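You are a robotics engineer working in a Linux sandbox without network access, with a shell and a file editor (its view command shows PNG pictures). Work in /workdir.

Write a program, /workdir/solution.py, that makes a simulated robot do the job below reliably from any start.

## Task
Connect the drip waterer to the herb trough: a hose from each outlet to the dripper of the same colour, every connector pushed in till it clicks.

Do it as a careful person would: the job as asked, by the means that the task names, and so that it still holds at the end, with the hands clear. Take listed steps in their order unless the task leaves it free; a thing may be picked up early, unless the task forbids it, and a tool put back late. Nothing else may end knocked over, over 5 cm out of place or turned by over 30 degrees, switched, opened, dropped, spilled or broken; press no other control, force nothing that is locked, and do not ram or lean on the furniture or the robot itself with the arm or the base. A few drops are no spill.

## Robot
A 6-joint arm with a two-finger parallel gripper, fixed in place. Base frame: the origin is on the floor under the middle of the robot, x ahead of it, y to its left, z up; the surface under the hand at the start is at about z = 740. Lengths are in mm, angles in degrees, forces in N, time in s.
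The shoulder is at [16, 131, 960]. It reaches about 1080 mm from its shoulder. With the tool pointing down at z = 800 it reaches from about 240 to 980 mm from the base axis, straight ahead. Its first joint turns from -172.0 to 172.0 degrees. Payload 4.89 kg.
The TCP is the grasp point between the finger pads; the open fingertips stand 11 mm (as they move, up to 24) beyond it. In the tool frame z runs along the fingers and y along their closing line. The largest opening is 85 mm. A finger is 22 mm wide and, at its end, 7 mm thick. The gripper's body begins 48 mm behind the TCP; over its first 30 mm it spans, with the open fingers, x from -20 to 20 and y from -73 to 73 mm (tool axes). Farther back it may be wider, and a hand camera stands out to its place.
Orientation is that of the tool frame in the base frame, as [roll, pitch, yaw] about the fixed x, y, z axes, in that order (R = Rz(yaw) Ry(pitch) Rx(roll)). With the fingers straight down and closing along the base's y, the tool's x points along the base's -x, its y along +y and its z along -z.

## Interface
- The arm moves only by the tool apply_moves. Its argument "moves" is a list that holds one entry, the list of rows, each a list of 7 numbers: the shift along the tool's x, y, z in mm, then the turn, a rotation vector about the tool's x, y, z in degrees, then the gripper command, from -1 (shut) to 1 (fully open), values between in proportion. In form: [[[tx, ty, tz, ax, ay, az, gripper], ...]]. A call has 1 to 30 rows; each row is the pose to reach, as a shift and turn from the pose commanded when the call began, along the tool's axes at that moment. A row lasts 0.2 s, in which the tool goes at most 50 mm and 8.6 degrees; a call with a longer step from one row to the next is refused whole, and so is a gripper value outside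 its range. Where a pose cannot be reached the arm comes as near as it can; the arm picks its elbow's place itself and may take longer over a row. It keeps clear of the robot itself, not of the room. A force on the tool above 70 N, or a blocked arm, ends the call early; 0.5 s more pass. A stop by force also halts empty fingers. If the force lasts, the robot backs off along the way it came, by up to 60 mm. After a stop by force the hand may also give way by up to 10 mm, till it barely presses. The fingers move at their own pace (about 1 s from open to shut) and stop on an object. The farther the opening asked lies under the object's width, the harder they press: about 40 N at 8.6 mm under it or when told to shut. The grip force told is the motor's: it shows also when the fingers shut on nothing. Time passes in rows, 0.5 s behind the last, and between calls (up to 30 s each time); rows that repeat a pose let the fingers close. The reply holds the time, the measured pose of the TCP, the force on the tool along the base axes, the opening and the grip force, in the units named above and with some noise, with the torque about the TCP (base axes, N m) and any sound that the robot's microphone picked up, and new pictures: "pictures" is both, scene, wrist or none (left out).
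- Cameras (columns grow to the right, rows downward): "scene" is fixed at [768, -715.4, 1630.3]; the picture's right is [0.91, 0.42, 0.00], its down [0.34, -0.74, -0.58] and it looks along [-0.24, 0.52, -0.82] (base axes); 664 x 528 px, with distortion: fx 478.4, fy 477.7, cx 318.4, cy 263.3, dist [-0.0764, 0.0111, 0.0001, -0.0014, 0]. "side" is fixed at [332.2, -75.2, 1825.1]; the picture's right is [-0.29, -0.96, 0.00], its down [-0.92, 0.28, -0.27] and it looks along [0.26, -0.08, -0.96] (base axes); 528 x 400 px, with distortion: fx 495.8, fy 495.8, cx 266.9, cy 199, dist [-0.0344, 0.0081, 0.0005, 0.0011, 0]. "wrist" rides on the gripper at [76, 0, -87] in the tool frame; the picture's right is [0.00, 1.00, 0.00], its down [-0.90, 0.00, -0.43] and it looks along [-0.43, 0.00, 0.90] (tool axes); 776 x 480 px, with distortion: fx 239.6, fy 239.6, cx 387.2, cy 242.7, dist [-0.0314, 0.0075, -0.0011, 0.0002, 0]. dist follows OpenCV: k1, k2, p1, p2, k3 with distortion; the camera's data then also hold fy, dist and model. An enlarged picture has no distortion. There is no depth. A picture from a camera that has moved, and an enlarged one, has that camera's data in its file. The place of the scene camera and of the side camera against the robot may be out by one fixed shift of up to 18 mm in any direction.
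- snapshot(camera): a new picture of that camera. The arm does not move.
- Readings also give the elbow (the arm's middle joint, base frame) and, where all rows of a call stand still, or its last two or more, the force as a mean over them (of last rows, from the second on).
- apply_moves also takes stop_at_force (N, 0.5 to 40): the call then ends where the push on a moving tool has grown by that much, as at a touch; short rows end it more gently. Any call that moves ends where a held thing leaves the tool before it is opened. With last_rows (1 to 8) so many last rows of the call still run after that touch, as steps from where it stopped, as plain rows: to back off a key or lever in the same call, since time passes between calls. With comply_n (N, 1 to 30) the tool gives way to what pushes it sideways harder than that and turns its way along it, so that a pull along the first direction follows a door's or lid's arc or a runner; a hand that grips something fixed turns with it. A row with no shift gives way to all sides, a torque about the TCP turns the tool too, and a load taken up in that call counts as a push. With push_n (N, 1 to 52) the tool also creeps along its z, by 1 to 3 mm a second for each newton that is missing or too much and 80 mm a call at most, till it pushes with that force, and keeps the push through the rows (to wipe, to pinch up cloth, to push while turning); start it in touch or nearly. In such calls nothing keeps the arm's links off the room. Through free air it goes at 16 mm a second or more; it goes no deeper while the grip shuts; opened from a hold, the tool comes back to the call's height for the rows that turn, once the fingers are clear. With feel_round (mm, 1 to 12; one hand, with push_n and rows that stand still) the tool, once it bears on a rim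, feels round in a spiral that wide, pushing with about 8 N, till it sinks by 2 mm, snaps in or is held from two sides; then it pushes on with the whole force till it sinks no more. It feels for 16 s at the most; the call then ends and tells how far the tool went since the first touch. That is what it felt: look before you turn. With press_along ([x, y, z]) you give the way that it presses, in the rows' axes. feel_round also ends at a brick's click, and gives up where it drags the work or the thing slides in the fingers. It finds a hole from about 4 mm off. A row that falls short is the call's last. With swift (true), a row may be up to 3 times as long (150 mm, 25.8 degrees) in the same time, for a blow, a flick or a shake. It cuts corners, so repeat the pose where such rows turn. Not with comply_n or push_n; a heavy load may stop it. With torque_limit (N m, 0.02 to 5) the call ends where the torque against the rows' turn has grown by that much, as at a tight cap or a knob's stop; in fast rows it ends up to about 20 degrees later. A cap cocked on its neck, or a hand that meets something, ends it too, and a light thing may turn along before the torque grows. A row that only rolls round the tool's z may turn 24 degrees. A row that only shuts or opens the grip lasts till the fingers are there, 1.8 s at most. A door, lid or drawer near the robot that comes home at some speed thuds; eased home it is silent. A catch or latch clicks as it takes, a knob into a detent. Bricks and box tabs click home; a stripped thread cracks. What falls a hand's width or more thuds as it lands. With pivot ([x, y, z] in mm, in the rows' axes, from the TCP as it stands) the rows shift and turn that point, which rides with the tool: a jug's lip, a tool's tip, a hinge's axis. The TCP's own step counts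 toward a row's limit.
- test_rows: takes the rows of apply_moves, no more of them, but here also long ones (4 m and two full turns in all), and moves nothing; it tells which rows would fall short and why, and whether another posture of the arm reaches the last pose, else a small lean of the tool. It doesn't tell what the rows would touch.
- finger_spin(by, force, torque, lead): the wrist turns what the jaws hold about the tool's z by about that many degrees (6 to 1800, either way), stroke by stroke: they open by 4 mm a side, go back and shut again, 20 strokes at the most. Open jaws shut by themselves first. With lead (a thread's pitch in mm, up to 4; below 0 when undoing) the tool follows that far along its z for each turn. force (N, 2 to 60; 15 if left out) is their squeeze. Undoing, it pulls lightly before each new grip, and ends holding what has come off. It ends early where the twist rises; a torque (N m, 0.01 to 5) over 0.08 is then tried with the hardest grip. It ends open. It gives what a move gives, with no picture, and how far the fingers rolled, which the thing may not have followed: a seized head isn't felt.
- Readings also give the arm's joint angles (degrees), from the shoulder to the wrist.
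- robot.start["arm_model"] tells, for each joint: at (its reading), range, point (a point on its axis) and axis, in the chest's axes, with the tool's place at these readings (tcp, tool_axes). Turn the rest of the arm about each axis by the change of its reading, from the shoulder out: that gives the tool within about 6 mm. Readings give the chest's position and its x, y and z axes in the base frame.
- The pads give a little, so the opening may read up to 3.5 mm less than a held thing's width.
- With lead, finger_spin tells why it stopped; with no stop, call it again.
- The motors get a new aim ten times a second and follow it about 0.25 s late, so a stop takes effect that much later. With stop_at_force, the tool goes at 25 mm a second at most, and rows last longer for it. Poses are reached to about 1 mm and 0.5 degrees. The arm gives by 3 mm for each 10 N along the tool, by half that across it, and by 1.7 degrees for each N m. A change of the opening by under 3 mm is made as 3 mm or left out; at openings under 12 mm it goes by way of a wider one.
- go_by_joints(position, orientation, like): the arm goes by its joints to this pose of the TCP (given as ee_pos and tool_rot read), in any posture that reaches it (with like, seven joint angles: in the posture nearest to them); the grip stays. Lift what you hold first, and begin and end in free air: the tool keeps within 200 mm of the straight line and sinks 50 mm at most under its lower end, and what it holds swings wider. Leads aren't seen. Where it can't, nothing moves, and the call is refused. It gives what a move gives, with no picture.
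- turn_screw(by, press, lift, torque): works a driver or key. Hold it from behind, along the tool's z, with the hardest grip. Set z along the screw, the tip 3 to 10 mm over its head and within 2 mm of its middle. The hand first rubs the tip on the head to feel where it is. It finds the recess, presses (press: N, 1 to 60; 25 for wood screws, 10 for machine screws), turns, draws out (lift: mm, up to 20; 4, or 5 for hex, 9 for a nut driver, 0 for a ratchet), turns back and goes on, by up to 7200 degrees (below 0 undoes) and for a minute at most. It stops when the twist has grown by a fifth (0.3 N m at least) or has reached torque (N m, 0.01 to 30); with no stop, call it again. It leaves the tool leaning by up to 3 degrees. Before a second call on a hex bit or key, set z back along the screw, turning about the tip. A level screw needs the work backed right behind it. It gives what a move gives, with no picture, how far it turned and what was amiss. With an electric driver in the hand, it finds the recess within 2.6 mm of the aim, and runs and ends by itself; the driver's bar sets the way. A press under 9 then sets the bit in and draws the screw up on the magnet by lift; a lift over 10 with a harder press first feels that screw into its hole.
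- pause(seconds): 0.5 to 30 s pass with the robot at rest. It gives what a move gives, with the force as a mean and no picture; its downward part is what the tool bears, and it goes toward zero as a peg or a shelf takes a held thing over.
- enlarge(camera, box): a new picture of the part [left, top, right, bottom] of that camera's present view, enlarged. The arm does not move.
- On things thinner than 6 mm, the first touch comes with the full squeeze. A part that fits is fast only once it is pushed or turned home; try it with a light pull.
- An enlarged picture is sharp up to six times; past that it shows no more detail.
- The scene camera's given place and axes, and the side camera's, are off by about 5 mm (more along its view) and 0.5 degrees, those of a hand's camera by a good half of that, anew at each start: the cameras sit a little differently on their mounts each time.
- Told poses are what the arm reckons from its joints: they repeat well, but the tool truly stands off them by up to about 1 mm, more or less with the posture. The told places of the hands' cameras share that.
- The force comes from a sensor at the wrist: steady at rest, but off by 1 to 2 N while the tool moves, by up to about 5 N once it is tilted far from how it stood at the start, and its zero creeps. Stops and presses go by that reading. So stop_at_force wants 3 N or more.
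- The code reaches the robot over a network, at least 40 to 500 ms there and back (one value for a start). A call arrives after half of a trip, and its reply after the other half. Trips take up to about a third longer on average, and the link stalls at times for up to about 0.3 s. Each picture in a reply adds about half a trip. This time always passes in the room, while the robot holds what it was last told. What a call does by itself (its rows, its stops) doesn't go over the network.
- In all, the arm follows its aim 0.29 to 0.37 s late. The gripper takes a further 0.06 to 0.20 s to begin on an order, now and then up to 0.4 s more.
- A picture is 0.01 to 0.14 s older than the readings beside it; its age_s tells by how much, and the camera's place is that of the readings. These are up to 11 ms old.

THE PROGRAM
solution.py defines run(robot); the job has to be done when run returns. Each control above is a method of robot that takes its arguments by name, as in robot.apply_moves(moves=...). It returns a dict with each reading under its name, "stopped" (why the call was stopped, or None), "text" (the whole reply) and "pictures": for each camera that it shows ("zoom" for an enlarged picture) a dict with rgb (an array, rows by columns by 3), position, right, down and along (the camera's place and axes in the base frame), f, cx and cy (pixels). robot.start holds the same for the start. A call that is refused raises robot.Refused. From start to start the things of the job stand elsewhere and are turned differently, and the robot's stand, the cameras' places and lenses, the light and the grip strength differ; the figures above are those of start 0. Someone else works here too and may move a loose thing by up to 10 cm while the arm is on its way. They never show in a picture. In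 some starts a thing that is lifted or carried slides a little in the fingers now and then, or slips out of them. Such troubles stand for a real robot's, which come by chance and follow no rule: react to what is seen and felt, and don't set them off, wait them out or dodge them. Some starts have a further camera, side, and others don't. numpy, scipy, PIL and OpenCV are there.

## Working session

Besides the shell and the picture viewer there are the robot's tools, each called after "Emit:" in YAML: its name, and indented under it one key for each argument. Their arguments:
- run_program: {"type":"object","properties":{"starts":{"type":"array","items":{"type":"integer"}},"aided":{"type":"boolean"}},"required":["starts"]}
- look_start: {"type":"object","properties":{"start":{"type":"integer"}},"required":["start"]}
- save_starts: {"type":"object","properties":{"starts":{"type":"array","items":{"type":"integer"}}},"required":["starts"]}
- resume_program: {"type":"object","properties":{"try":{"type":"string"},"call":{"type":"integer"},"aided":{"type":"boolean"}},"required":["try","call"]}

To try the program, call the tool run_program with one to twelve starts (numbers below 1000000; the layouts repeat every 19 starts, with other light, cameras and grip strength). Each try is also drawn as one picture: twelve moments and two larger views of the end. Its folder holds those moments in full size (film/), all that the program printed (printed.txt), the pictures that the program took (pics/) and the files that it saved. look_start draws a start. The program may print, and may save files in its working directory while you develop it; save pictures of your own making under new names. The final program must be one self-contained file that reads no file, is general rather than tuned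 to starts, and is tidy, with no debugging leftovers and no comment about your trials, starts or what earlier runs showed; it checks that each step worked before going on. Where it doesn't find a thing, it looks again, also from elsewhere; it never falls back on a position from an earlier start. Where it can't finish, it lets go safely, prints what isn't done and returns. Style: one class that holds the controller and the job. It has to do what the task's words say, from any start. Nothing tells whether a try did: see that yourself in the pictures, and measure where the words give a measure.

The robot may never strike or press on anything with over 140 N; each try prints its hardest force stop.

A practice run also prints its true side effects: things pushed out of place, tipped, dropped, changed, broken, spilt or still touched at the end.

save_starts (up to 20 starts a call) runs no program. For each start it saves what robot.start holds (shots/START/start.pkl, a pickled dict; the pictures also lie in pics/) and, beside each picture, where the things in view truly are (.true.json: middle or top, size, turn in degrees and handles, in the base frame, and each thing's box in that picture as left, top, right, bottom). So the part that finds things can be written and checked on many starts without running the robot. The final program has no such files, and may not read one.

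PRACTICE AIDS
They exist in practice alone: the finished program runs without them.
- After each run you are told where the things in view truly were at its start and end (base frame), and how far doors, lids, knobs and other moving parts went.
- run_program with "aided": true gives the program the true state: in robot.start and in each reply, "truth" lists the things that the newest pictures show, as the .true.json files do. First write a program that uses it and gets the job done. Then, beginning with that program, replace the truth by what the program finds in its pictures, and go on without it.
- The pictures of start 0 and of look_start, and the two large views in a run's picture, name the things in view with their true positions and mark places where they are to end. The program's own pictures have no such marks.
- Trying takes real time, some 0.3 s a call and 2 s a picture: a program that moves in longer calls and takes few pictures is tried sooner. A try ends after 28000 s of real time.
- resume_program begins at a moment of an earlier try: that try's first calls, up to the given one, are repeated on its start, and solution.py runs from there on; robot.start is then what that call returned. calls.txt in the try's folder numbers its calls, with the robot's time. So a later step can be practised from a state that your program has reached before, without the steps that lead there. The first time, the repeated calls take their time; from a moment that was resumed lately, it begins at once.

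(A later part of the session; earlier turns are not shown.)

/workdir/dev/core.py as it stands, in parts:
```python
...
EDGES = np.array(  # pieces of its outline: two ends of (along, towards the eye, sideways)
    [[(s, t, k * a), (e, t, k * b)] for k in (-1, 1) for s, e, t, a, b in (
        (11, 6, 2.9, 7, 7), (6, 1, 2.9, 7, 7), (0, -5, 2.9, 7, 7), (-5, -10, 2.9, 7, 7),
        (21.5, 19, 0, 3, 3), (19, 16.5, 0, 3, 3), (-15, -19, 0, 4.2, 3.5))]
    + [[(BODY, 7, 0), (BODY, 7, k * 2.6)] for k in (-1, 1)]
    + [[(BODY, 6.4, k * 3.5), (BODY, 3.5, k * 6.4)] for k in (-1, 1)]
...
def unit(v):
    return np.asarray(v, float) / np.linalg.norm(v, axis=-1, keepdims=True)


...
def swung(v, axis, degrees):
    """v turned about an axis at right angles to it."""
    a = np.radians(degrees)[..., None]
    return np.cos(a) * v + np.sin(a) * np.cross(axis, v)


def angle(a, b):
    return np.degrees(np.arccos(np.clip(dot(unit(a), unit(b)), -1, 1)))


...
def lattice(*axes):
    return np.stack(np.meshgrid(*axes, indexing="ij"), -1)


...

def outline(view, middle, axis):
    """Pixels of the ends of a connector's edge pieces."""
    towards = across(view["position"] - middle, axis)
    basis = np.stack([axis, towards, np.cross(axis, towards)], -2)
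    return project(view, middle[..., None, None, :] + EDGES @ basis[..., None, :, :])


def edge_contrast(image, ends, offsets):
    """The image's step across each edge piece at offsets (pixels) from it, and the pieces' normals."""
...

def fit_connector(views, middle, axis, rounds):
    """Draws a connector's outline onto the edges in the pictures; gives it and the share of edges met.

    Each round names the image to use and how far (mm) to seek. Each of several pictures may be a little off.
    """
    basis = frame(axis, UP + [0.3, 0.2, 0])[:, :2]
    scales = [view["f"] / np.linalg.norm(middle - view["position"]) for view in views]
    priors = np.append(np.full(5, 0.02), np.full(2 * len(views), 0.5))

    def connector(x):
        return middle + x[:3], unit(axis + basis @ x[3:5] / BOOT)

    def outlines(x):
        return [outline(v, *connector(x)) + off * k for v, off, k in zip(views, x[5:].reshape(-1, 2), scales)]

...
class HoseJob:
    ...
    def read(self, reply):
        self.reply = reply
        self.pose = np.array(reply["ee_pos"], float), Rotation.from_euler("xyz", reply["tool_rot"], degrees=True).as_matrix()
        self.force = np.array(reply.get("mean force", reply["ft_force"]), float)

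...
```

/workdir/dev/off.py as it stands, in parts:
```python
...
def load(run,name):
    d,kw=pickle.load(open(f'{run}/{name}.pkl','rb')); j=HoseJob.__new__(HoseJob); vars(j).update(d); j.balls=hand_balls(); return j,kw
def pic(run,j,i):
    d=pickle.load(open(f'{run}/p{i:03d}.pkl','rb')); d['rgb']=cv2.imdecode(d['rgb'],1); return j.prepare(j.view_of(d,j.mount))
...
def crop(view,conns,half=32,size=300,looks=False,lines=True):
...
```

```bash
cd /workdir; sed -n 255,445p dev/core.py
```

```text
            left = np.cross(UP, ahead)
            pitch = np.arctan2(dot(z, ahead), z[..., 2]) % (2 * np.pi) - np.pi / 2
            link = np.sin(pitch)[..., None] * ahead + np.cos(pitch)[..., None] * UP
            end = wrist - WRIST_STEP * link
            out, up = dot(end, ahead), end[..., 2]
            elbow = np.arccos((out ** 2 + up ** 2 - UPPER_ARM ** 2 - FOREARM ** 2) / (2 * UPPER_ARM * FOREARM))
            lift = np.arctan2(out, up) - np.arctan2(FOREARM * np.sin(elbow), UPPER_ARM + FOREARM * np.cos(elbow))
            roll = np.arctan2(-dot(turn[..., 0], np.cross(z, link)), -dot(turn[..., 0], link))
            q = np.degrees(np.stack([base, lift, elbow, lift + elbow - pitch + np.pi / 2, np.arccos(dot(z, left)), roll], -1))
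            q = np.where(((q > JOINT_LOW) & (q < JOINT_HIGH)).all(-1, keepdims=True), q, np.nan)
        return q, self.shoulder + np.stack([wrist, end, end - SIDE_STEP * left], -2)

    def tool_pose(self, q):
        base, lift, elbow, bend, swing, roll = np.radians(q)
        ahead = np.array([np.cos(base), np.sin(base), 0])
        left, pitch = np.cross(UP, ahead), lift + elbow - bend + np.pi / 2
        upper, fore, link, square = (np.sin(a) * ahead + np.cos(a) * UP
                                     for a in (lift, lift + elbow, pitch, pitch + np.pi / 2))
        z = np.cos(swing) * left + np.sin(swing) * square
        position = self.shoulder + UPPER_ARM * upper + FOREARM * fore + SIDE_STEP * left + WRIST_STEP * link + HAND * z
        return position, frame(z, -np.cos(roll) * link - np.sin(roll) * np.cross(z, link))

    def read(self, reply):
        self.reply = reply
        self.pose = np.array(reply["ee_pos"], float), Rotation.from_euler("xyz", reply["tool_rot"], degrees=True).as_matrix()
        self.force = np.array(reply.get("mean force", reply["ft_force"]), float)

    def follow(self, poses, **options):
        """Sends the tool through poses, one to a row; tells whether it got to the end."""
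        grip = min(self.opening / 42.5 - 1, 1.0)
        for first in range(0, len(poses), 30):
            part, (origin, axes) = poses[first:first + 30], self.aim
            rows = [[*((p - origin) @ axes).tolist(), *Rotation.from_matrix(axes.T @ r).as_rotvec(degrees=True).tolist(), grip]
                    for p, r in part]
            self.read(self.robot.apply_moves(moves=[rows], **options))
            self.aim = self.pose if self.reply["stopped"] else part[-1]
            if self.reply["stopped"]:
                return False
        return True

    def path(self, start, goal, step, twist, by_joints=False):
        """Poses along a straight line; wide turns take the way that the joints allow."""
        turn = Rotation.from_matrix(start[1].T @ goal[1])
        ends = [self.joints(*pose)[0] for pose in (start, goal)]
        jointed = np.isfinite(ends).all() and (by_joints or turn.magnitude() > 0.5)
        for count in itertools.count(1):
            poses = [start]
            for share in np.arange(1, count + 1) / count:
                position = start[0] + share * (goal[0] - start[0])
                swept, axes = (self.tool_pose(ends[0] + share * (ends[1] - ends[0])) if jointed else
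                               (position, start[1] @ Rotation.from_rotvec(share * turn.as_rotvec()).as_matrix()))
                poses.append((np.append(swept[:2], position[2]) if by_joints else position, axes))
            if all(np.linalg.norm(a[0] - b[0]) <= step and np.trace(a[1].T @ b[1]) >= 1 + 2 * np.cos(np.radians(twist))
                   for a, b in zip(poses, poses[1:])):
                return poses[1:]

    def go(self, position, turn=None, step=40.0, twist=8.0, rest=0, by_joints=False, **options):
        goal = position, self.aim[1] if turn is None else turn
        return self.follow(self.path(self.aim, goal, step, twist, by_joints) + [goal] * rest, **options)

    def set_opening(self, opening):
        self.opening = opening
        self.follow([self.aim] * 4)

    def travel(self, position, turn):
        """Moves the empty hand to a pose by way of the free air above the hoses."""
        level = self.top + CLEAR_HEIGHT
        for goal in (np.append(self.aim[0][:2], max(self.aim[0][2], level)), self.aim[1]), (position, turn):
            if np.linalg.norm(goal[0] - self.aim[0]) > 1 and not self.go(*goal, step=48, twist=8.4, by_joints=True):
                raise RuntimeError("the arm was stopped on its way")

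    # ---------------------------------------------------------------- the things in the way

    def row_frame(self, row):
        """Middle and axes (away from the waterer's front, along the row, up) of a row of sockets."""
        middle = self.sockets[row].mean(0)
        along = np.linalg.svd(self.sockets[row] - middle)[2][0]
        away = np.cross(along, UP)
        return middle, frame(UP, away * np.sign(away @ np.diff(self.sockets.mean(1), axis=0)[0]))

    def clearance(self, points):
        """Distance of points from the board, the waterer, the trough, its plants, the sockets and their plugs."""
        gap = points[..., 2] - (self.top - OUTLET_HEIGHT)
        posts = [(s, SOCKET_RADIUS) for s in self.sockets.reshape(-1, 3)]
        posts += [(s + (BODY + BOOT) * UP, 7.5) for s in self.sockets[self.filled]]
        for row, (centre, half) in enumerate(CASES):
            middle, axes = self.row_frame(row)
            out = np.abs((points - middle) @ axes - centre) - half
            gap = np.minimum(gap, np.linalg.norm(np.maximum(out, 0), axis=-1) + np.minimum(out.max(-1), 0))
        posts += [(s + axes @ [PLANT_OFFSET, 0, PLANT_HEIGHT], PLANT_RADIUS) for s in self.sockets[DRIPPERS]]
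        for top, radius in posts:
            beside = np.hypot(points[..., 0] - top[0], points[..., 1] - top[1]) - radius
            above = points[..., 2] - top[2]
            gap = np.minimum(gap, np.where((beside > 0) & (above > 0), np.hypot(beside, above), np.maximum(beside, above)))
        return gap

    def in_sight(self, view, points):
        """Which points a picture shows, not hidden by the fingers, the waterer or the trough."""
        x, y = np.moveaxis(project(view, points), -1, 0)
        rows, columns = view["rgb"].shape[:2]
        shown = (x > 1) & (x < columns - 2) & (y > 1) & (y < min(rows - 2, view["cy"] + 0.16 * view["f"]))
        for row, (centre, half) in enumerate(CASES):
            middle, axes = self.row_frame(row)
            eye, ray = (view["position"] - middle) @ axes - centre, (points - view["position"]) @ axes + 1e-9
            near, far = -eye / ray - half / np.abs(ray), -eye / ray + half / np.abs(ray)
            shown &= near.max(-1) > np.minimum(far.min(-1), 0.97)
        return shown

    # ---------------------------------------------------------------- pictures

    @staticmethod
    def view_of(picture, mount=np.zeros(6)):
        axes = np.column_stack([picture["right"], picture["down"], picture["along"]])
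        return dict(picture, picture=picture, position=np.array(picture["position"]) + axes @ mount[:3],
                    axes=axes @ Rotation.from_rotvec(mount[3:], degrees=True).as_matrix())

    def prepare(self, view):
        """Adds the colour slopes, and the likeness of each pixel to a connector's body, its tip and a hose."""
        image = cv2.GaussianBlur((view["rgb"] / self.white).astype(np.float32), (0, 0), 0.8)
        red, green, blue = cv2.split(image)
        light = image.max(-1)
        chroma = (light - image.min(-1)) / (light + 0.03)
        sunk = 1 - light / (cv2.morphologyEx(light, cv2.MORPH_CLOSE, np.ones((15, 15))) + 0.01)
        grey = ramp(chroma, 0.36, 0.2) * ramp(light, 0.15, 0.25) * ramp(light, 0.98, 0.85)
        brass = ramp(blue / (red + 0.02), 0.42, 0.27) * ramp(np.abs(green / (red + 0.01) - 0.76), 0.26, 0.14)
        black = np.maximum(ramp(light + 0.25 * np.maximum(chroma - 0.25, 0), 0.3, 0.18),
                           ramp(sunk, 0.35, 0.6) * ramp(light, 0.45, 0.3))
        view["looks"] = cv2.GaussianBlur(np.dstack([grey, brass, black]), (0, 0), 1.0)
        view["colour"] = image
        return view

    def enlarge(self, target, radius):
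        """A wrist picture of the ball with this middle and radius."""
        position, turn = self.pose
        lens = dict(self.lens, position=position + turn @ self.lens["position"], axes=turn @ self.lens["axes"])
        size = np.array(lens["rgb"].shape[1::-1])
        half = np.minimum(size / size[1] * radius * lens["f"] / np.linalg.norm(target - lens["position"]), size / 2)
        middle = np.clip(project(lens, target), half, size - half)
        box = np.round(np.append(middle - half, middle + half)).astype(int).tolist()
        reply = self.robot.enlarge(camera="wrist", box=box)
        return self.prepare(self.view_of(reply["pictures"]["zoom"], self.mount))

    def look_from(self, eye, target, headings=np.arange(0, 360, 15)):
        """Brings the wrist camera to `eye`, facing the target; False if the arm cannot."""
        turns = frame(target - eye, swung(np.array([1.0, 0, 0]), UP, headings)) @ frame(GAZE, np.array([1.0, 0, 0])).T
        positions = eye - turns @ self.lens["position"]
        q = self.joints(positions, turns)[0]
        effort = np.abs(q - np.delete(self.reply["joint angles"], 2)).sum(1) + 0.3 * np.abs(q[:, 5])
        if np.isnan(effort).all():
            return False
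        self.travel(positions[np.nanargmin(effort)], turns[np.nanargmin(effort)])
        return self.follow([self.aim])

    def survey(self, target, start=0.0, radius=130.0):
        """Wide and close pictures of a place from above it and from four sides."""
        wide, close = [], []
        above = np.append(target[:2], self.top + EYE_HEIGHT)
        ways = swung(unit((self.shoulder - target) * [1, 1, 0]), UP, start + np.array([45, 135, 225, 315]))
        for way in [0 * UP, *ways]:
            if any(self.look_from(above + out * way, target) for out in (250, 180, 110)):
                wide.append(self.enlarge(target, 260))
                close.append(self.enlarge(target, radius))
        if len(close) < 2:
            raise RuntimeError("a place could not be looked at")
        return wide, close

    def agreed(self, views, points, value):
        """The mean of value(view) over the pictures that show each point."""
        shown = np.array([self.in_sight(view, points) for view in views])
        return (shown * np.array([value(view) for view in views])).sum(0) / np.maximum(shown.sum(0), 2.5)

    # ---------------------------------------------------------------- finding things

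    def spot_waterer(self, view, height):
        """(Sureness, middle) of the likeliest row of five differently coloured dots in a picture."""
        grain = 2.5
        image, points = top_view(view, np.array([100.0, 0, height]), 900, grain)
        vivid = np.ptp(image, axis=-1) / (image.max(-1) + 15) * (angle(points - view["position"], view["axes"][:, 2]) < 63)
        score = ring_mean(vivid, 0, 11, grain) - ring_mean(vivid, 17, 24, grain)
        found = tuple(index[:80] for index in peaks(score, 9, 0.1))
        dots, weights, colours = points[found], score[found], ring_mean(image, 0, 9, grain)[found]
        colours = colours / colours.sum(1, keepdims=True)
        best = 0.0, None
        for a, b in itertools.combinations(dots, 2):
            if 110 < np.linalg.norm(a - b) < 220:
                gaps = spatial.distance.cdist(np.linspace(a, b, 5), dots)
                met = gaps.argmin(1)[gaps.min(1) < 7]
                sureness = weights[met].sum() * np.linalg.norm(colours[met] - colours[met].mean(0), axis=1).mean()
                if len(met) >= 4 and sureness > best[0]:
                    best = sureness, (a + b) / 2
        return best
```

View /workdir/start0/pics/000_scene.png

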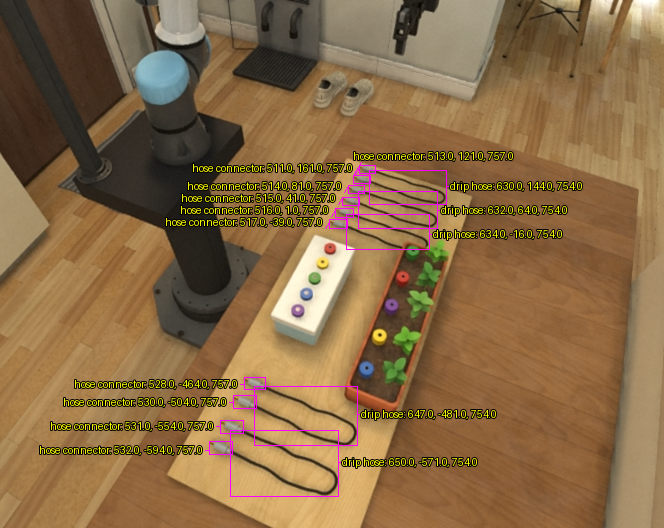

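```bash
cd /workdir; sed -n 445,480p dev/core.py; ls runs; ls runs/008_start0 | head -60; cat runs/008_start3/log.txt | cut -c1-200 | head -50
```

```text
        return best

    def name_sockets(self, view, middle):
        """Picks the two rows of sockets out of a picture from above and pairs them by colour."""
        image, points = top_view(view, middle, 300, 1.0)
        score, face = socket_score(image, 1.0)
        found = tuple(index[:20] for index in peaks(score, 15, 0.15))
        places, colours = points[found], face[found] / face[found].sum(1, keepdims=True)
        rows = []
        for a, b in itertools.combinations(places, 2):
            gaps = spatial.distance.cdist(np.linspace(a, b, 5), places)
            if gaps.min(1).max() < 5 and np.linalg.norm(a - b) > 100:
                rows.append((np.linalg.norm(a - b), gaps.argmin(1)))
        if len(rows) != 2:
            return False
        outlets, drippers = (row for _, row in sorted(rows, key=lambda row: row[0]))
        partner = optimize.linear_sum_assignment(spatial.distance.cdist(colours[outlets], colours[drippers]))[1]
        self.sockets = places[[outlets, drippers[partner]]]
        return True

    def measure_sockets(self, views):
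        """Finds the sockets' places and the wrist camera's true mounting together."""
        near = self.sockets.reshape(-1, 3)
        seen = [(view["picture"], i, project(view, hole), np.linalg.norm(hole - view["position"]) / view["f"])
                for view in views for i in np.flatnonzero(self.in_sight(view, near))
                if (hole := find_hole(view, near[i], 12)) is not None]

        def misfit(x):
            places = x[6:].reshape(-1, 3)
            gaps = [(project(self.view_of(picture, x[:6]), places[i]) - pixel) * scale / 0.3 for picture, i, pixel, scale in seen]
            return np.concatenate(gaps + [x[:3] / 3, x[3:6] / 0.3, (places - near).ravel() / 30])

        x = optimize.least_squares(misfit, np.append(self.mount, near), loss="soft_l1").x
        self.mount, self.sockets = x[:6], x[6:].reshape(2, 5, 3)
        self.top = self.sockets[OUTLETS, :, 2].mean()

002_start6
003_start6
004_start6
005_start6
006_start1
006_start10
006_start14
006_start3
007_start12
007_start2
007_start7
007_start9
008_start0
008_start1
008_start10
008_start12
008_start13
008_start14
008_start15
008_start16
008_start18
008_start2
008_start3
008_start6
calls.txt
film
film.png
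h0.pkl
h1.pkl
log.txt
p001.pkl
p002.pkl
p003.pkl
p004.pkl
p005.pkl
p006.pkl
p007.pkl
p008.pkl
p009.pkl
p010.pkl
p011.pkl
p012.pkl
p013.pkl
p014.pkl
p015.pkl
p016.pkl
p017.pkl
p018.pkl
p019.pkl
p020.pkl
p021.pkl
p022.pkl
p023.pkl
p024.pkl
p025.pkl
p026.pkl
p027.pkl
p028.pkl
p029.pkl
pics
printed.txt
solution.py
sv1.pkl
variant (204, 0, 40, -60, 0)
plan cpu 0.47307955199999974 lean 45.000000001273726 heading -60.006267517797504
h0 guess (array([13.2,  0.4, 40.4]), np.float64(45.0)) fit (array([11.7, -0.5, 43.2]), np.float64(47.0)) 0.8181818181818182 truth [-2.   0.4 27.2] 90
h1 guess (array([13.2,  0.4, 40.4]), np.float64(45.0)) fit (array([12. , -0.3, 39.7]), np.float64(45.3)) 0.9090909090909091 truth [-1.6 -0.6 26.1] 1
   #55 t95.0 p [ 503.  -282.8  876.4] F [0.87, 2.49, 0.89] w 14.0 q [-29  23   0 124 163 133  68] []
   #56 t96.0 p [ 502.8 -282.8  873.4] F [-0.6, 2.5, 1.1] w 14.0 q [-29  24   0 124 163 133  68] []
   #57 t97.4 p [ 502.9 -282.8  872.9] F [-0.69, 2.49, 4.95] w 14.0 q [-29  24   0 124 164 133  68] []
   #58 t98.8 p [ 503.  -282.6  872.8] F [-1.39, 3.07, 10.39] w 14.0 q [-29  24   0 124 164 134  68] []
   #59 t99.9 p [ 503.  -282.6  875.8] F [0.3, 2.3, 0.9] w 14.0 q [-29  23   0 124 163 133  68] []
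   #60 t101.3 p [ 503.1 -280.7  875.9] F [0.24, 1.86, 0.61] w 14.0 q [-29  23   0 124 162 133  68] []
   #61 t102.4 p [ 503.5 -280.6  873.1] F [0.8, 1.6, 0.9] w 14.0 q [-29  24   0 124 163 133  68] []
   #62 t103.8 p [ 503.8 -280.6  871.6] F [2.04, 1.79, 2.91] w 14.0 q [-29  24   0 124 163 133  68] []
   #63 t105.2 p [ 503.9 -280.3  870.2] F [1.2, 1.45, 5.6] w 14.0 q [-29  24   0 124 164 133  69] []
   #64 t106.7 p [ 503.8 -280.1  868.4] F [0.72, 1.41, 7.23] w 14.0 q [-29  25   0 124 164 133  69] []
   #65 t108.1 p [ 503.9 -280.5  867.7] F [0.21, 4.18, 10.84] w 14.0 q [-29  25   0 124 164 133  69] []
   #66 t109.5 p [ 503.8 -280.5  867. ] F [-0.53, 4.22, 13.84] w 14.0 q [-29  25   0 124 164 133  69] []
   #67 t111.0 p [ 504.  -280.2  866.1] F [-0.75, 5.52, 17.84] w 14.0 q [-29  25   0 124 164 134  69] []
   #68 t112.4 p [ 504.  -280.2  861.9] F [-0.36, 4.87, 14.02] w 14.0 q [-29  26   0 124 165 133  69] ['heard: snap']
inserted True
   #69 t113.6 p [ 504.  -280.2  861.8] F [0.7, 2.0, 2.5] w 14.0 q [-29  26   0 124 165 134  69] []
   #70 t115.6 p [ 504.  -280.2  861.9] F [0.64, 2.31, 1.81] w 29.7 q [-29  26   0 124 165 134  69] []
   #71 t117.7 p [ 515.1 -232.1  910.8] F [1.2, 2.0, 0.8] w 29.7 q [-23  18   0 122 150 135  77] []
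hose 408 [[1.0, 40.0, 868.0], [14.0, 39.0, 914.0], [42.0, 45.0, 952.0], [81.0, 57.0, 976.0], [123.0, 74.0, 990.0], [129.0, 81.0, 950.0], [108.0, 78.0, 907.0], [96.0, 77.0, 861.0], [84.0, 80.0, 815.0]]
```

View /workdir/runs/008_start3/film.png

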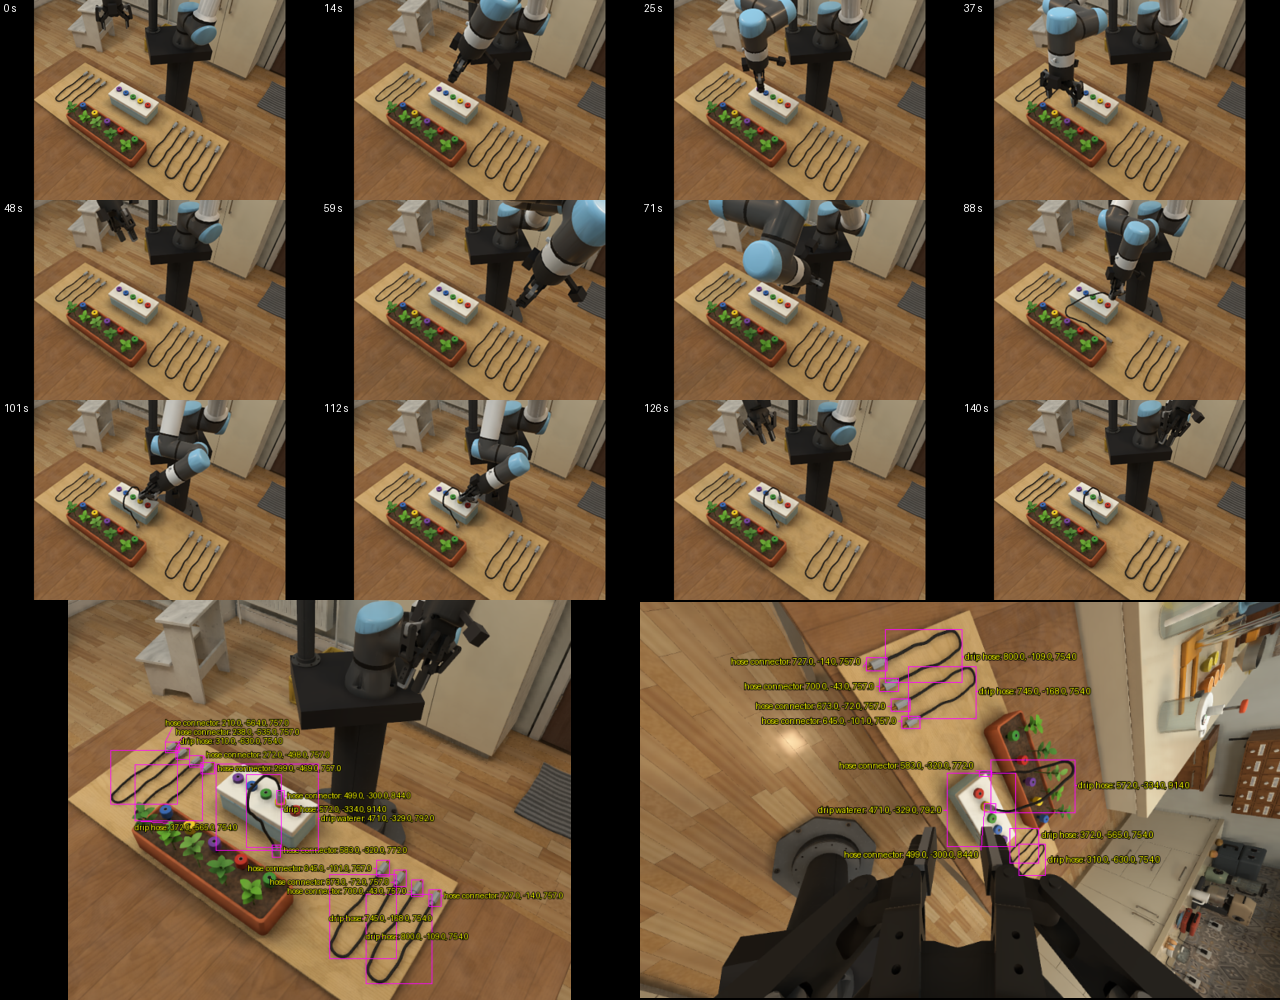

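```bash
cd /workdir; cat > dev/t5.py <<'E'
exec(open('/workdir/dev/off.py').read())
ims=[]
for s,name in ((3,'h1'),(13,'h1'),(16,'h0')):
    run=f'runs/008_start{s}'; j,kw=load(run,name); v=pic(run,j,kw['pic']); held=kw['held']
    tr=min((t for t in v['truth'] if t['name']=='hose connector'),key=lambda t:np.linalg.norm(t['centre']-j.pose[0])); print(tr, v['rgb'].shape, v['f'], j.mount)
    c=(j.pose[0]+j.pose[1]@held[0], j.pose[1]@held[1])
    ims.append(crop(v,[c],half=26,size=520,lines=False))
cv2.imwrite('/tmp/m.png',np.hstack(ims))
E
python3 dev/t5.py
```

```text
{'name': 'hose connector', 'centre': [498.0, -301.0, 877.0], 'size': [14.0, 14.0, 43.0], 'yaw': 167.0, 'tilt': 1, 'foot_top_z': [855.0, 898.0]} (481, 776, 3) 1315.0 [ 0.9 -1.8 -1.5  0.1  0.   0.1]
{'name': 'hose connector', 'centre': [692.0, -319.0, 877.0], 'size': [14.0, 14.0, 43.0], 'yaw': -25.0, 'tilt': 0, 'foot_top_z': [856.0, 899.0]} (481, 776, 3) 1299.9 [ 1.4 -3.1  2.7 -0.  -0.1 -0.1]
{'name': 'hose connector', 'centre': [745.0, -26.0, 757.0], 'size': [14.0, 14.0, 43.0], 'yaw': -130.0, 'tilt': 90, 'foot_top_z': [750.0, 764.0]} (481, 776, 3) 1299.2 [ 0.7  1.4  1.4  0.1 -0.1 -0.1]
```

View /tmp/m.png

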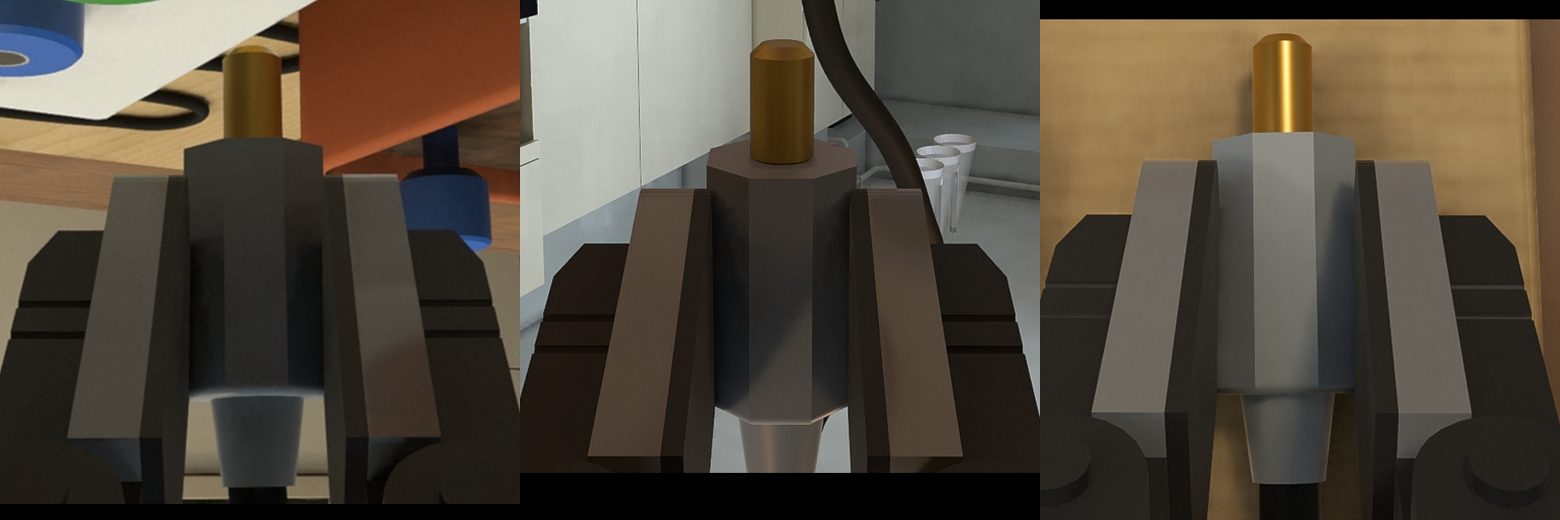

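```bash
cd /workdir; python3 - <<'E'
import re
s=open('dev/core.py').read()
s=s.replace('def outline(view, middle, axis):','def outline(view, middle, axis, edges=EDGES):').replace('middle[..., None, None, :] + EDGES @','middle[..., None, None, :] + edges @')
s=s.replace('def fit_connector(views, middle, axis, rounds):','def fit_connector(views, middle, axis, rounds, edges=EDGES):').replace('outline(v, *connector(x)) + off','outline(v, *connector(x), edges) + off')
open('dev/core.py','w').write(s)
E
cat > dev/t5.py <<'E'
exec(open('/workdir/dev/off.py').read())
ims=[]
for s,name in ((3,'h1'),(13,'h1'),(16,'h0'),(2,'h0')):
    run=f'runs/008_start{s}'; j,kw=load(run,name); v=pic(run,j,kw['pic']); held=kw['held']
    m,a=(j.pose[0]+j.pose[1]@held[0], j.pose[1]@held[1])
    v['rgb']=np.clip((v['rgb']/255.)**.6*255,0,255).astype(np.uint8)
    ims.append(np.vstack([crop(v,[(m+k*a,a)],half=9,size=380,lines=False) for k in (17,-15)]))
cv2.imwrite('/tmp/m.png',np.hstack(ims))
E
python3 dev/t5.py
```

```text
(no output)
```

View /tmp/m.png

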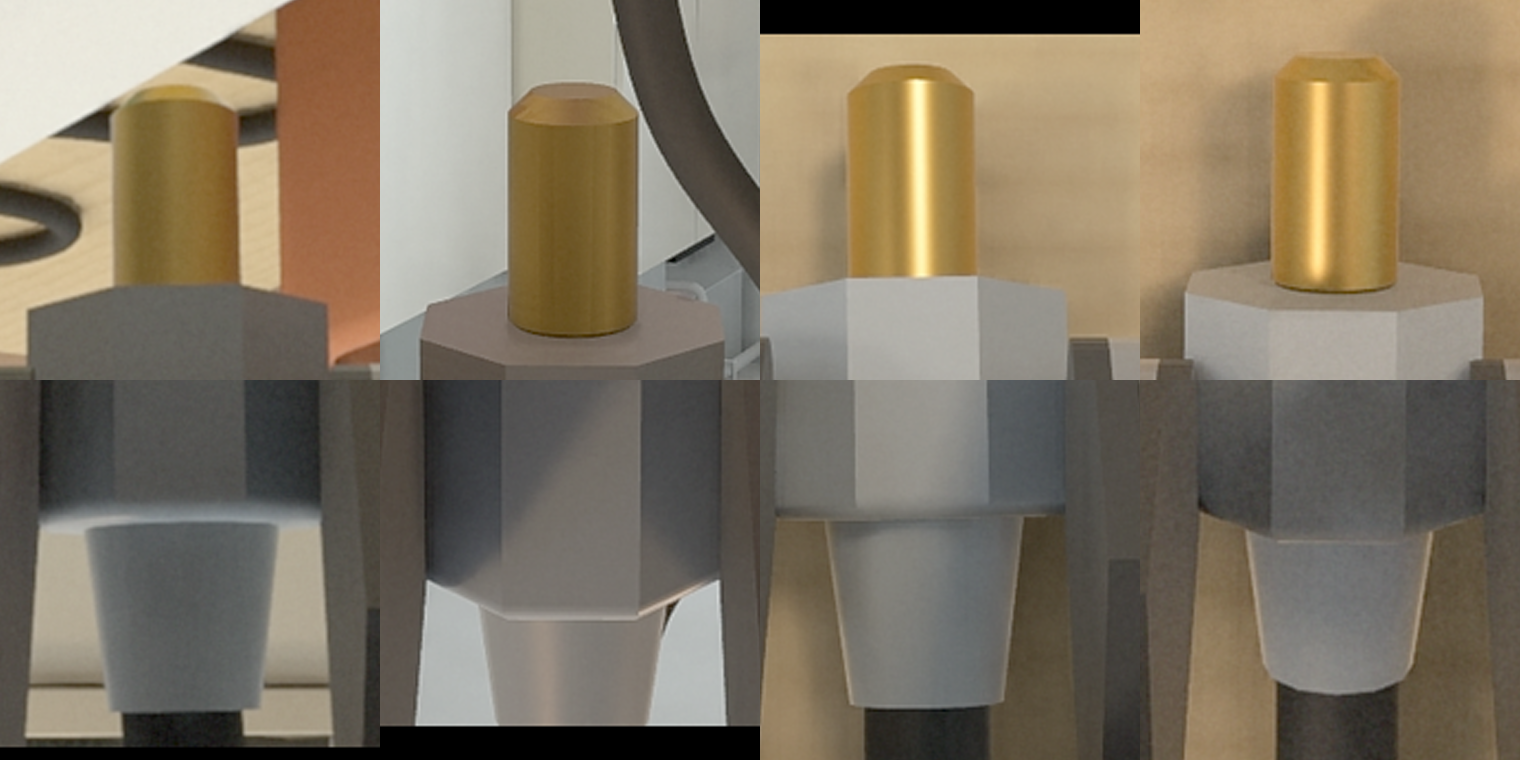

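```bash
cd /workdir; cat > dev/t6.py <<'E'
exec(open('/workdir/dev/off.py').read())
def model(p,sign):
    rt,re,sf,fy,b1,b2,sb,st=p
    E=[[(s,t,k*a),(e,t,k*b)] for k in (-1,1) for s,e,t,a,b in ((21.5,18.5,0,rt,rt),(18.5,15.5,0,rt,rt),(11,5,7,fy,fy),(-3,-10,7,fy,fy),(-15,-19,0,b1,b2))]
    for k in (-1,1):
        E+=[[(sf,7,0),(sf,7,k*2.6)],[(sf,6.4,k*3.5),(sf,3.5,k*6.4)],[(sb,3.5,0),(sb,2.9,k*2)],[(st,sign*2,0),(st,sign*1.6,k*1.2)]]
    return np.array(E,float)
P0=np.array([3,2,12,2.9,4.15,3.6,-20,23.])
data=[]
for s in (0,1,2,3,6,10,12,13,15,16,18):
  for name in ('h0','h1'):
    run=f'runs/008_start{s}'; j,kw=load(run,name); v=pic(run,j,kw['pic']); held=kw['held']
    tr=min((t for t in v['truth'] if t['name']=='hose connector'),key=lambda t:np.linalg.norm(t['centre']-j.pose[0]))
    p,R=j.pose; side=R[:,1]; m,a=(p+R@(held[0]*[1,0,1]), R@unit(held[1]*[1,0,1]))
    sign=np.sign((m+23*a-v['position'])@a); E=model(P0,sign)
    tries=lattice(np.arange(-6,6.1,.5),np.arange(-6,6.1,1.5),np.arange(-9,10,1.5),np.arange(-1,1.1,.5)).reshape(-1,4)
    ms=m+tries[:,[0,1,3]]@[a,np.cross(side,a),side]; As=swung(a,side,tries[:,2]); scale=v['f']/np.linalg.norm(m-v['position'])
    t=time.time()
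    c=edge_contrast(cv2.GaussianBlur(v['colour'],(0,0),.25*scale),outline(v,ms,As,E),np.zeros(1))[0]
    sc=(c/(c+.03)).mean((1,2)); b=sc.argmax()
    (m2,a2),met=fit_connector([v],ms[b],As[b],[('colour',.8),('colour',.5),('colour',.3),('colour',.3)],E)
    tilt=angle(a2,-Z)
    print(s,name,'lean %.0f'%angle(held[1],Z),tries[b],'met %.2f'%met,'tip-guess',(m2+23*a2-m-23*a)@np.array([a,np.cross(side,a),side]).T,'dtilt %.1f'%(np.degrees(np.arctan2((a2@R)[0],(a2@R)[2]))-angle(held[1],Z)),'tilt %.1f'%tilt,tr['tilt'],'c-truth',(m2+1.5*a2-tr['centre']),'%.1fs'%(time.time()-t))
    data.append((v,m2,a2,sign,tr,j,name))
ims=[]
for v,m,a,sign,*_ in data[:12]:
    im=v['rgb'][...,::-1].copy()
    for p,q in outline(v,m,a,model(P0,sign)): cv2.line(im,tuple(np.int32(p*16)),tuple(np.int32(q*16)),(255,0,255),1,cv2.LINE_AA,4)
    ims.append(im[:,268:508])
cv2.imwrite('/tmp/m.png',np.vstack([np.hstack(ims[:6]),np.hstack(ims[6:])]))
# residual per edge
res=[]
for v,m,a,sign,*_ in data:
    ends=outline(v,m,a,model(P0,sign)); scale=v['f']/np.linalg.norm(m-v['position']); st=np.linspace(-.4,.4,41)
    c,n=edge_contrast(v['colour'],ends,st*scale); res.append(np.where((c.max(1)>.02)&(c.argmax(1)%40>0),st[c.argmax(1)],np.nan))
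np.set_printoptions(precision=2); print(np.nanmedian(res,0)); print(np.nanstd(res,0)); print(np.isfinite(res).sum(0))
E
python3 dev/t6.py
```

```text
0 h0 lean 45 [-1.  0.  6.  1.] met 0.89 tip-guess [-1.1  2.1  1. ] dtilt 5.6 tilt 95.8 90 c-truth [-0.6  1.   2. ] 0.4s
0 h1 lean 45 [-3.5  0.   6.   1. ] met 0.89 tip-guess [-3.5  1.6  1.5] dtilt 5.9 tilt 6.3 1 c-truth [-2.2 -0.4  1.5] 0.3s
1 h0 lean 40 [-1.   1.5  0.   0.5] met 1.00 tip-guess [-0.7  0.6  0.2] dtilt 0.0 tilt 89.9 90 c-truth [0.4 0.3 1.5] 0.2s
1 h1 lean 40 [-2.5  0.   1.5  0.5] met 0.94 tip-guess [-2.3 -0.3  0.5] dtilt 1.1 tilt 1.3 1 c-truth [-0.5 -0.1  2.1] 0.2s
2 h0 lean 70 [ 0.  -1.5 -1.5  0. ] met 0.94 tip-guess [-0.1 -2.8  0.3] dtilt -1.8 tilt 88.1 90 c-truth [ 0.9 -0.4 -0.1] 0.2s
2 h1 lean 70 [-0.5 -3.   0.   0. ] met 0.94 tip-guess [-0.7 -4.1  0.1] dtilt -1.3 tilt 1.0 1 c-truth [1.4 0.4 1.7] 0.2s
3 h0 lean 45 [-0.5  1.5 -1.5  0. ] met 1.00 tip-guess [-0.2  0.3 -0.4] dtilt -0.1 tilt 89.7 90 c-truth [ 0.8 -1.5  1.8] 0.2s
3 h1 lean 45 [-1.  -1.5  0.   0. ] met 0.89 tip-guess [-1.1 -0.9 -0.3] dtilt 0.5 tilt 0.6 1 c-truth [ 0.4 -0.8  2. ] 0.4s
6 h0 lean 40 [-1.   1.5  0.  -0.5] met 1.00 tip-guess [-0.8  0.6 -0.4] dtilt -0.1 tilt 90.0 90 c-truth [ 1.2 -0.8  2.3] 0.2s
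6 h1 lean 40 [-1.5 -1.5  4.5  0.5] met 1.00 tip-guess [-1.6  0.3  0.5] dtilt 3.5 tilt 3.4 3 c-truth [1.2 0.2 1.5] 0.2s
10 h0 lean 40 [ 0.   0.  -1.5  0.5] met 1.00 tip-guess [-0.   0.5  0.7] dtilt 0.3 tilt 90.1 90 c-truth [0.2 0.6 1.5] 0.2s
10 h1 lean 40 [-1.  -1.5  1.5  0.5] met 1.00 tip-guess [-1.  -1.3  0.4] dtilt 1.1 tilt 1.1 1 c-truth [-0.2  1.   0.9] 0.3s
12 h0 lean 40 [-1.   1.5  0.  -0.5] met 1.00 tip-guess [-1.1  1.3 -0.5] dtilt 0.2 tilt 89.9 90 c-truth [ 0.4 -0.1  1.6] 0.2s
12 h1 lean 40 [-2.   1.5  0.   0.5] met 0.94 tip-guess [-1.9  1.3  0.3] dtilt 0.9 tilt 0.9 1 c-truth [ 0.5 -0.6  1.8] 0.2s
13 h0 lean 75 [0.  3.  3.  0.5] met 0.89 tip-guess [-0.5  2.3  0.3] dtilt 1.6 tilt 92.4 90 c-truth [ 0.6 -0.4 -1. ] 0.4s
13 h1 lean 75 [-0.5  1.5  3.   0. ] met 0.94 tip-guess [-0.9  1.5  0.1] dtilt 2.1 tilt 2.4 0 c-truth [0.3 1.3 1.2] 0.3s
15 h0 lean 40 [ 0. -3. -3.  0.] met 1.00 tip-guess [-0.1 -4.2 -0.2] dtilt -2.8 tilt 87.5 90 c-truth [-2.1 -0.5 -1.4] 0.4s
15 h1 lean 40 [-1.5 -6.   3.  -0.5] met 0.78 tip-guess [-1.5 -5.2 -0.7] dtilt 2.7 tilt 3.0 1 c-truth [ 2.9 -2.9 -0.8] 0.3s
16 h0 lean 50 [-1.   1.5 -6.  -1. ] met 1.00 tip-guess [-1.  -0.9 -1.2] dtilt -4.2 tilt 85.8 90 c-truth [-0.  -1.2  1.3] 0.4s
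16 h1 lean 50 [-1.5  0.   4.5 -1. ] met 1.00 tip-guess [-1.6  1.5 -1.2] dtilt 3.4 tilt 3.4 4 c-truth [-0.4 -0.4  1.1] 0.3s
18 h0 lean 40 [-0.5  1.5  0.   0.5] met 1.00 tip-guess [-0.5  0.9  0.5] dtilt -0.5 tilt 89.9 90 c-truth [0.6 0.6 1.5] 0.3s
18 h1 lean 40 [-1.5  0.   0.   0. ] met 0.94 tip-guess [-1.6 -0.3  0.2] dtilt 0.2 tilt 1.0 1 c-truth [-0.2  0.5  1.9] 0.3s
[ 0.05  0.03  0.    0.    0.05  0.   -0.01 -0.04 -0.02  0.   -0.02  0.02  0.    0.    0.02  0.    0.    0.  ]
[0.07 0.1  0.05 0.04 0.12 0.06 0.06 0.04 0.06 0.1  0.04 0.06 0.01 0.01 0.03 0.07 0.02 0.01]
[22 22 20 22 22 22 22 21 22 20 22 22 22 22 22 22 22 18]
```

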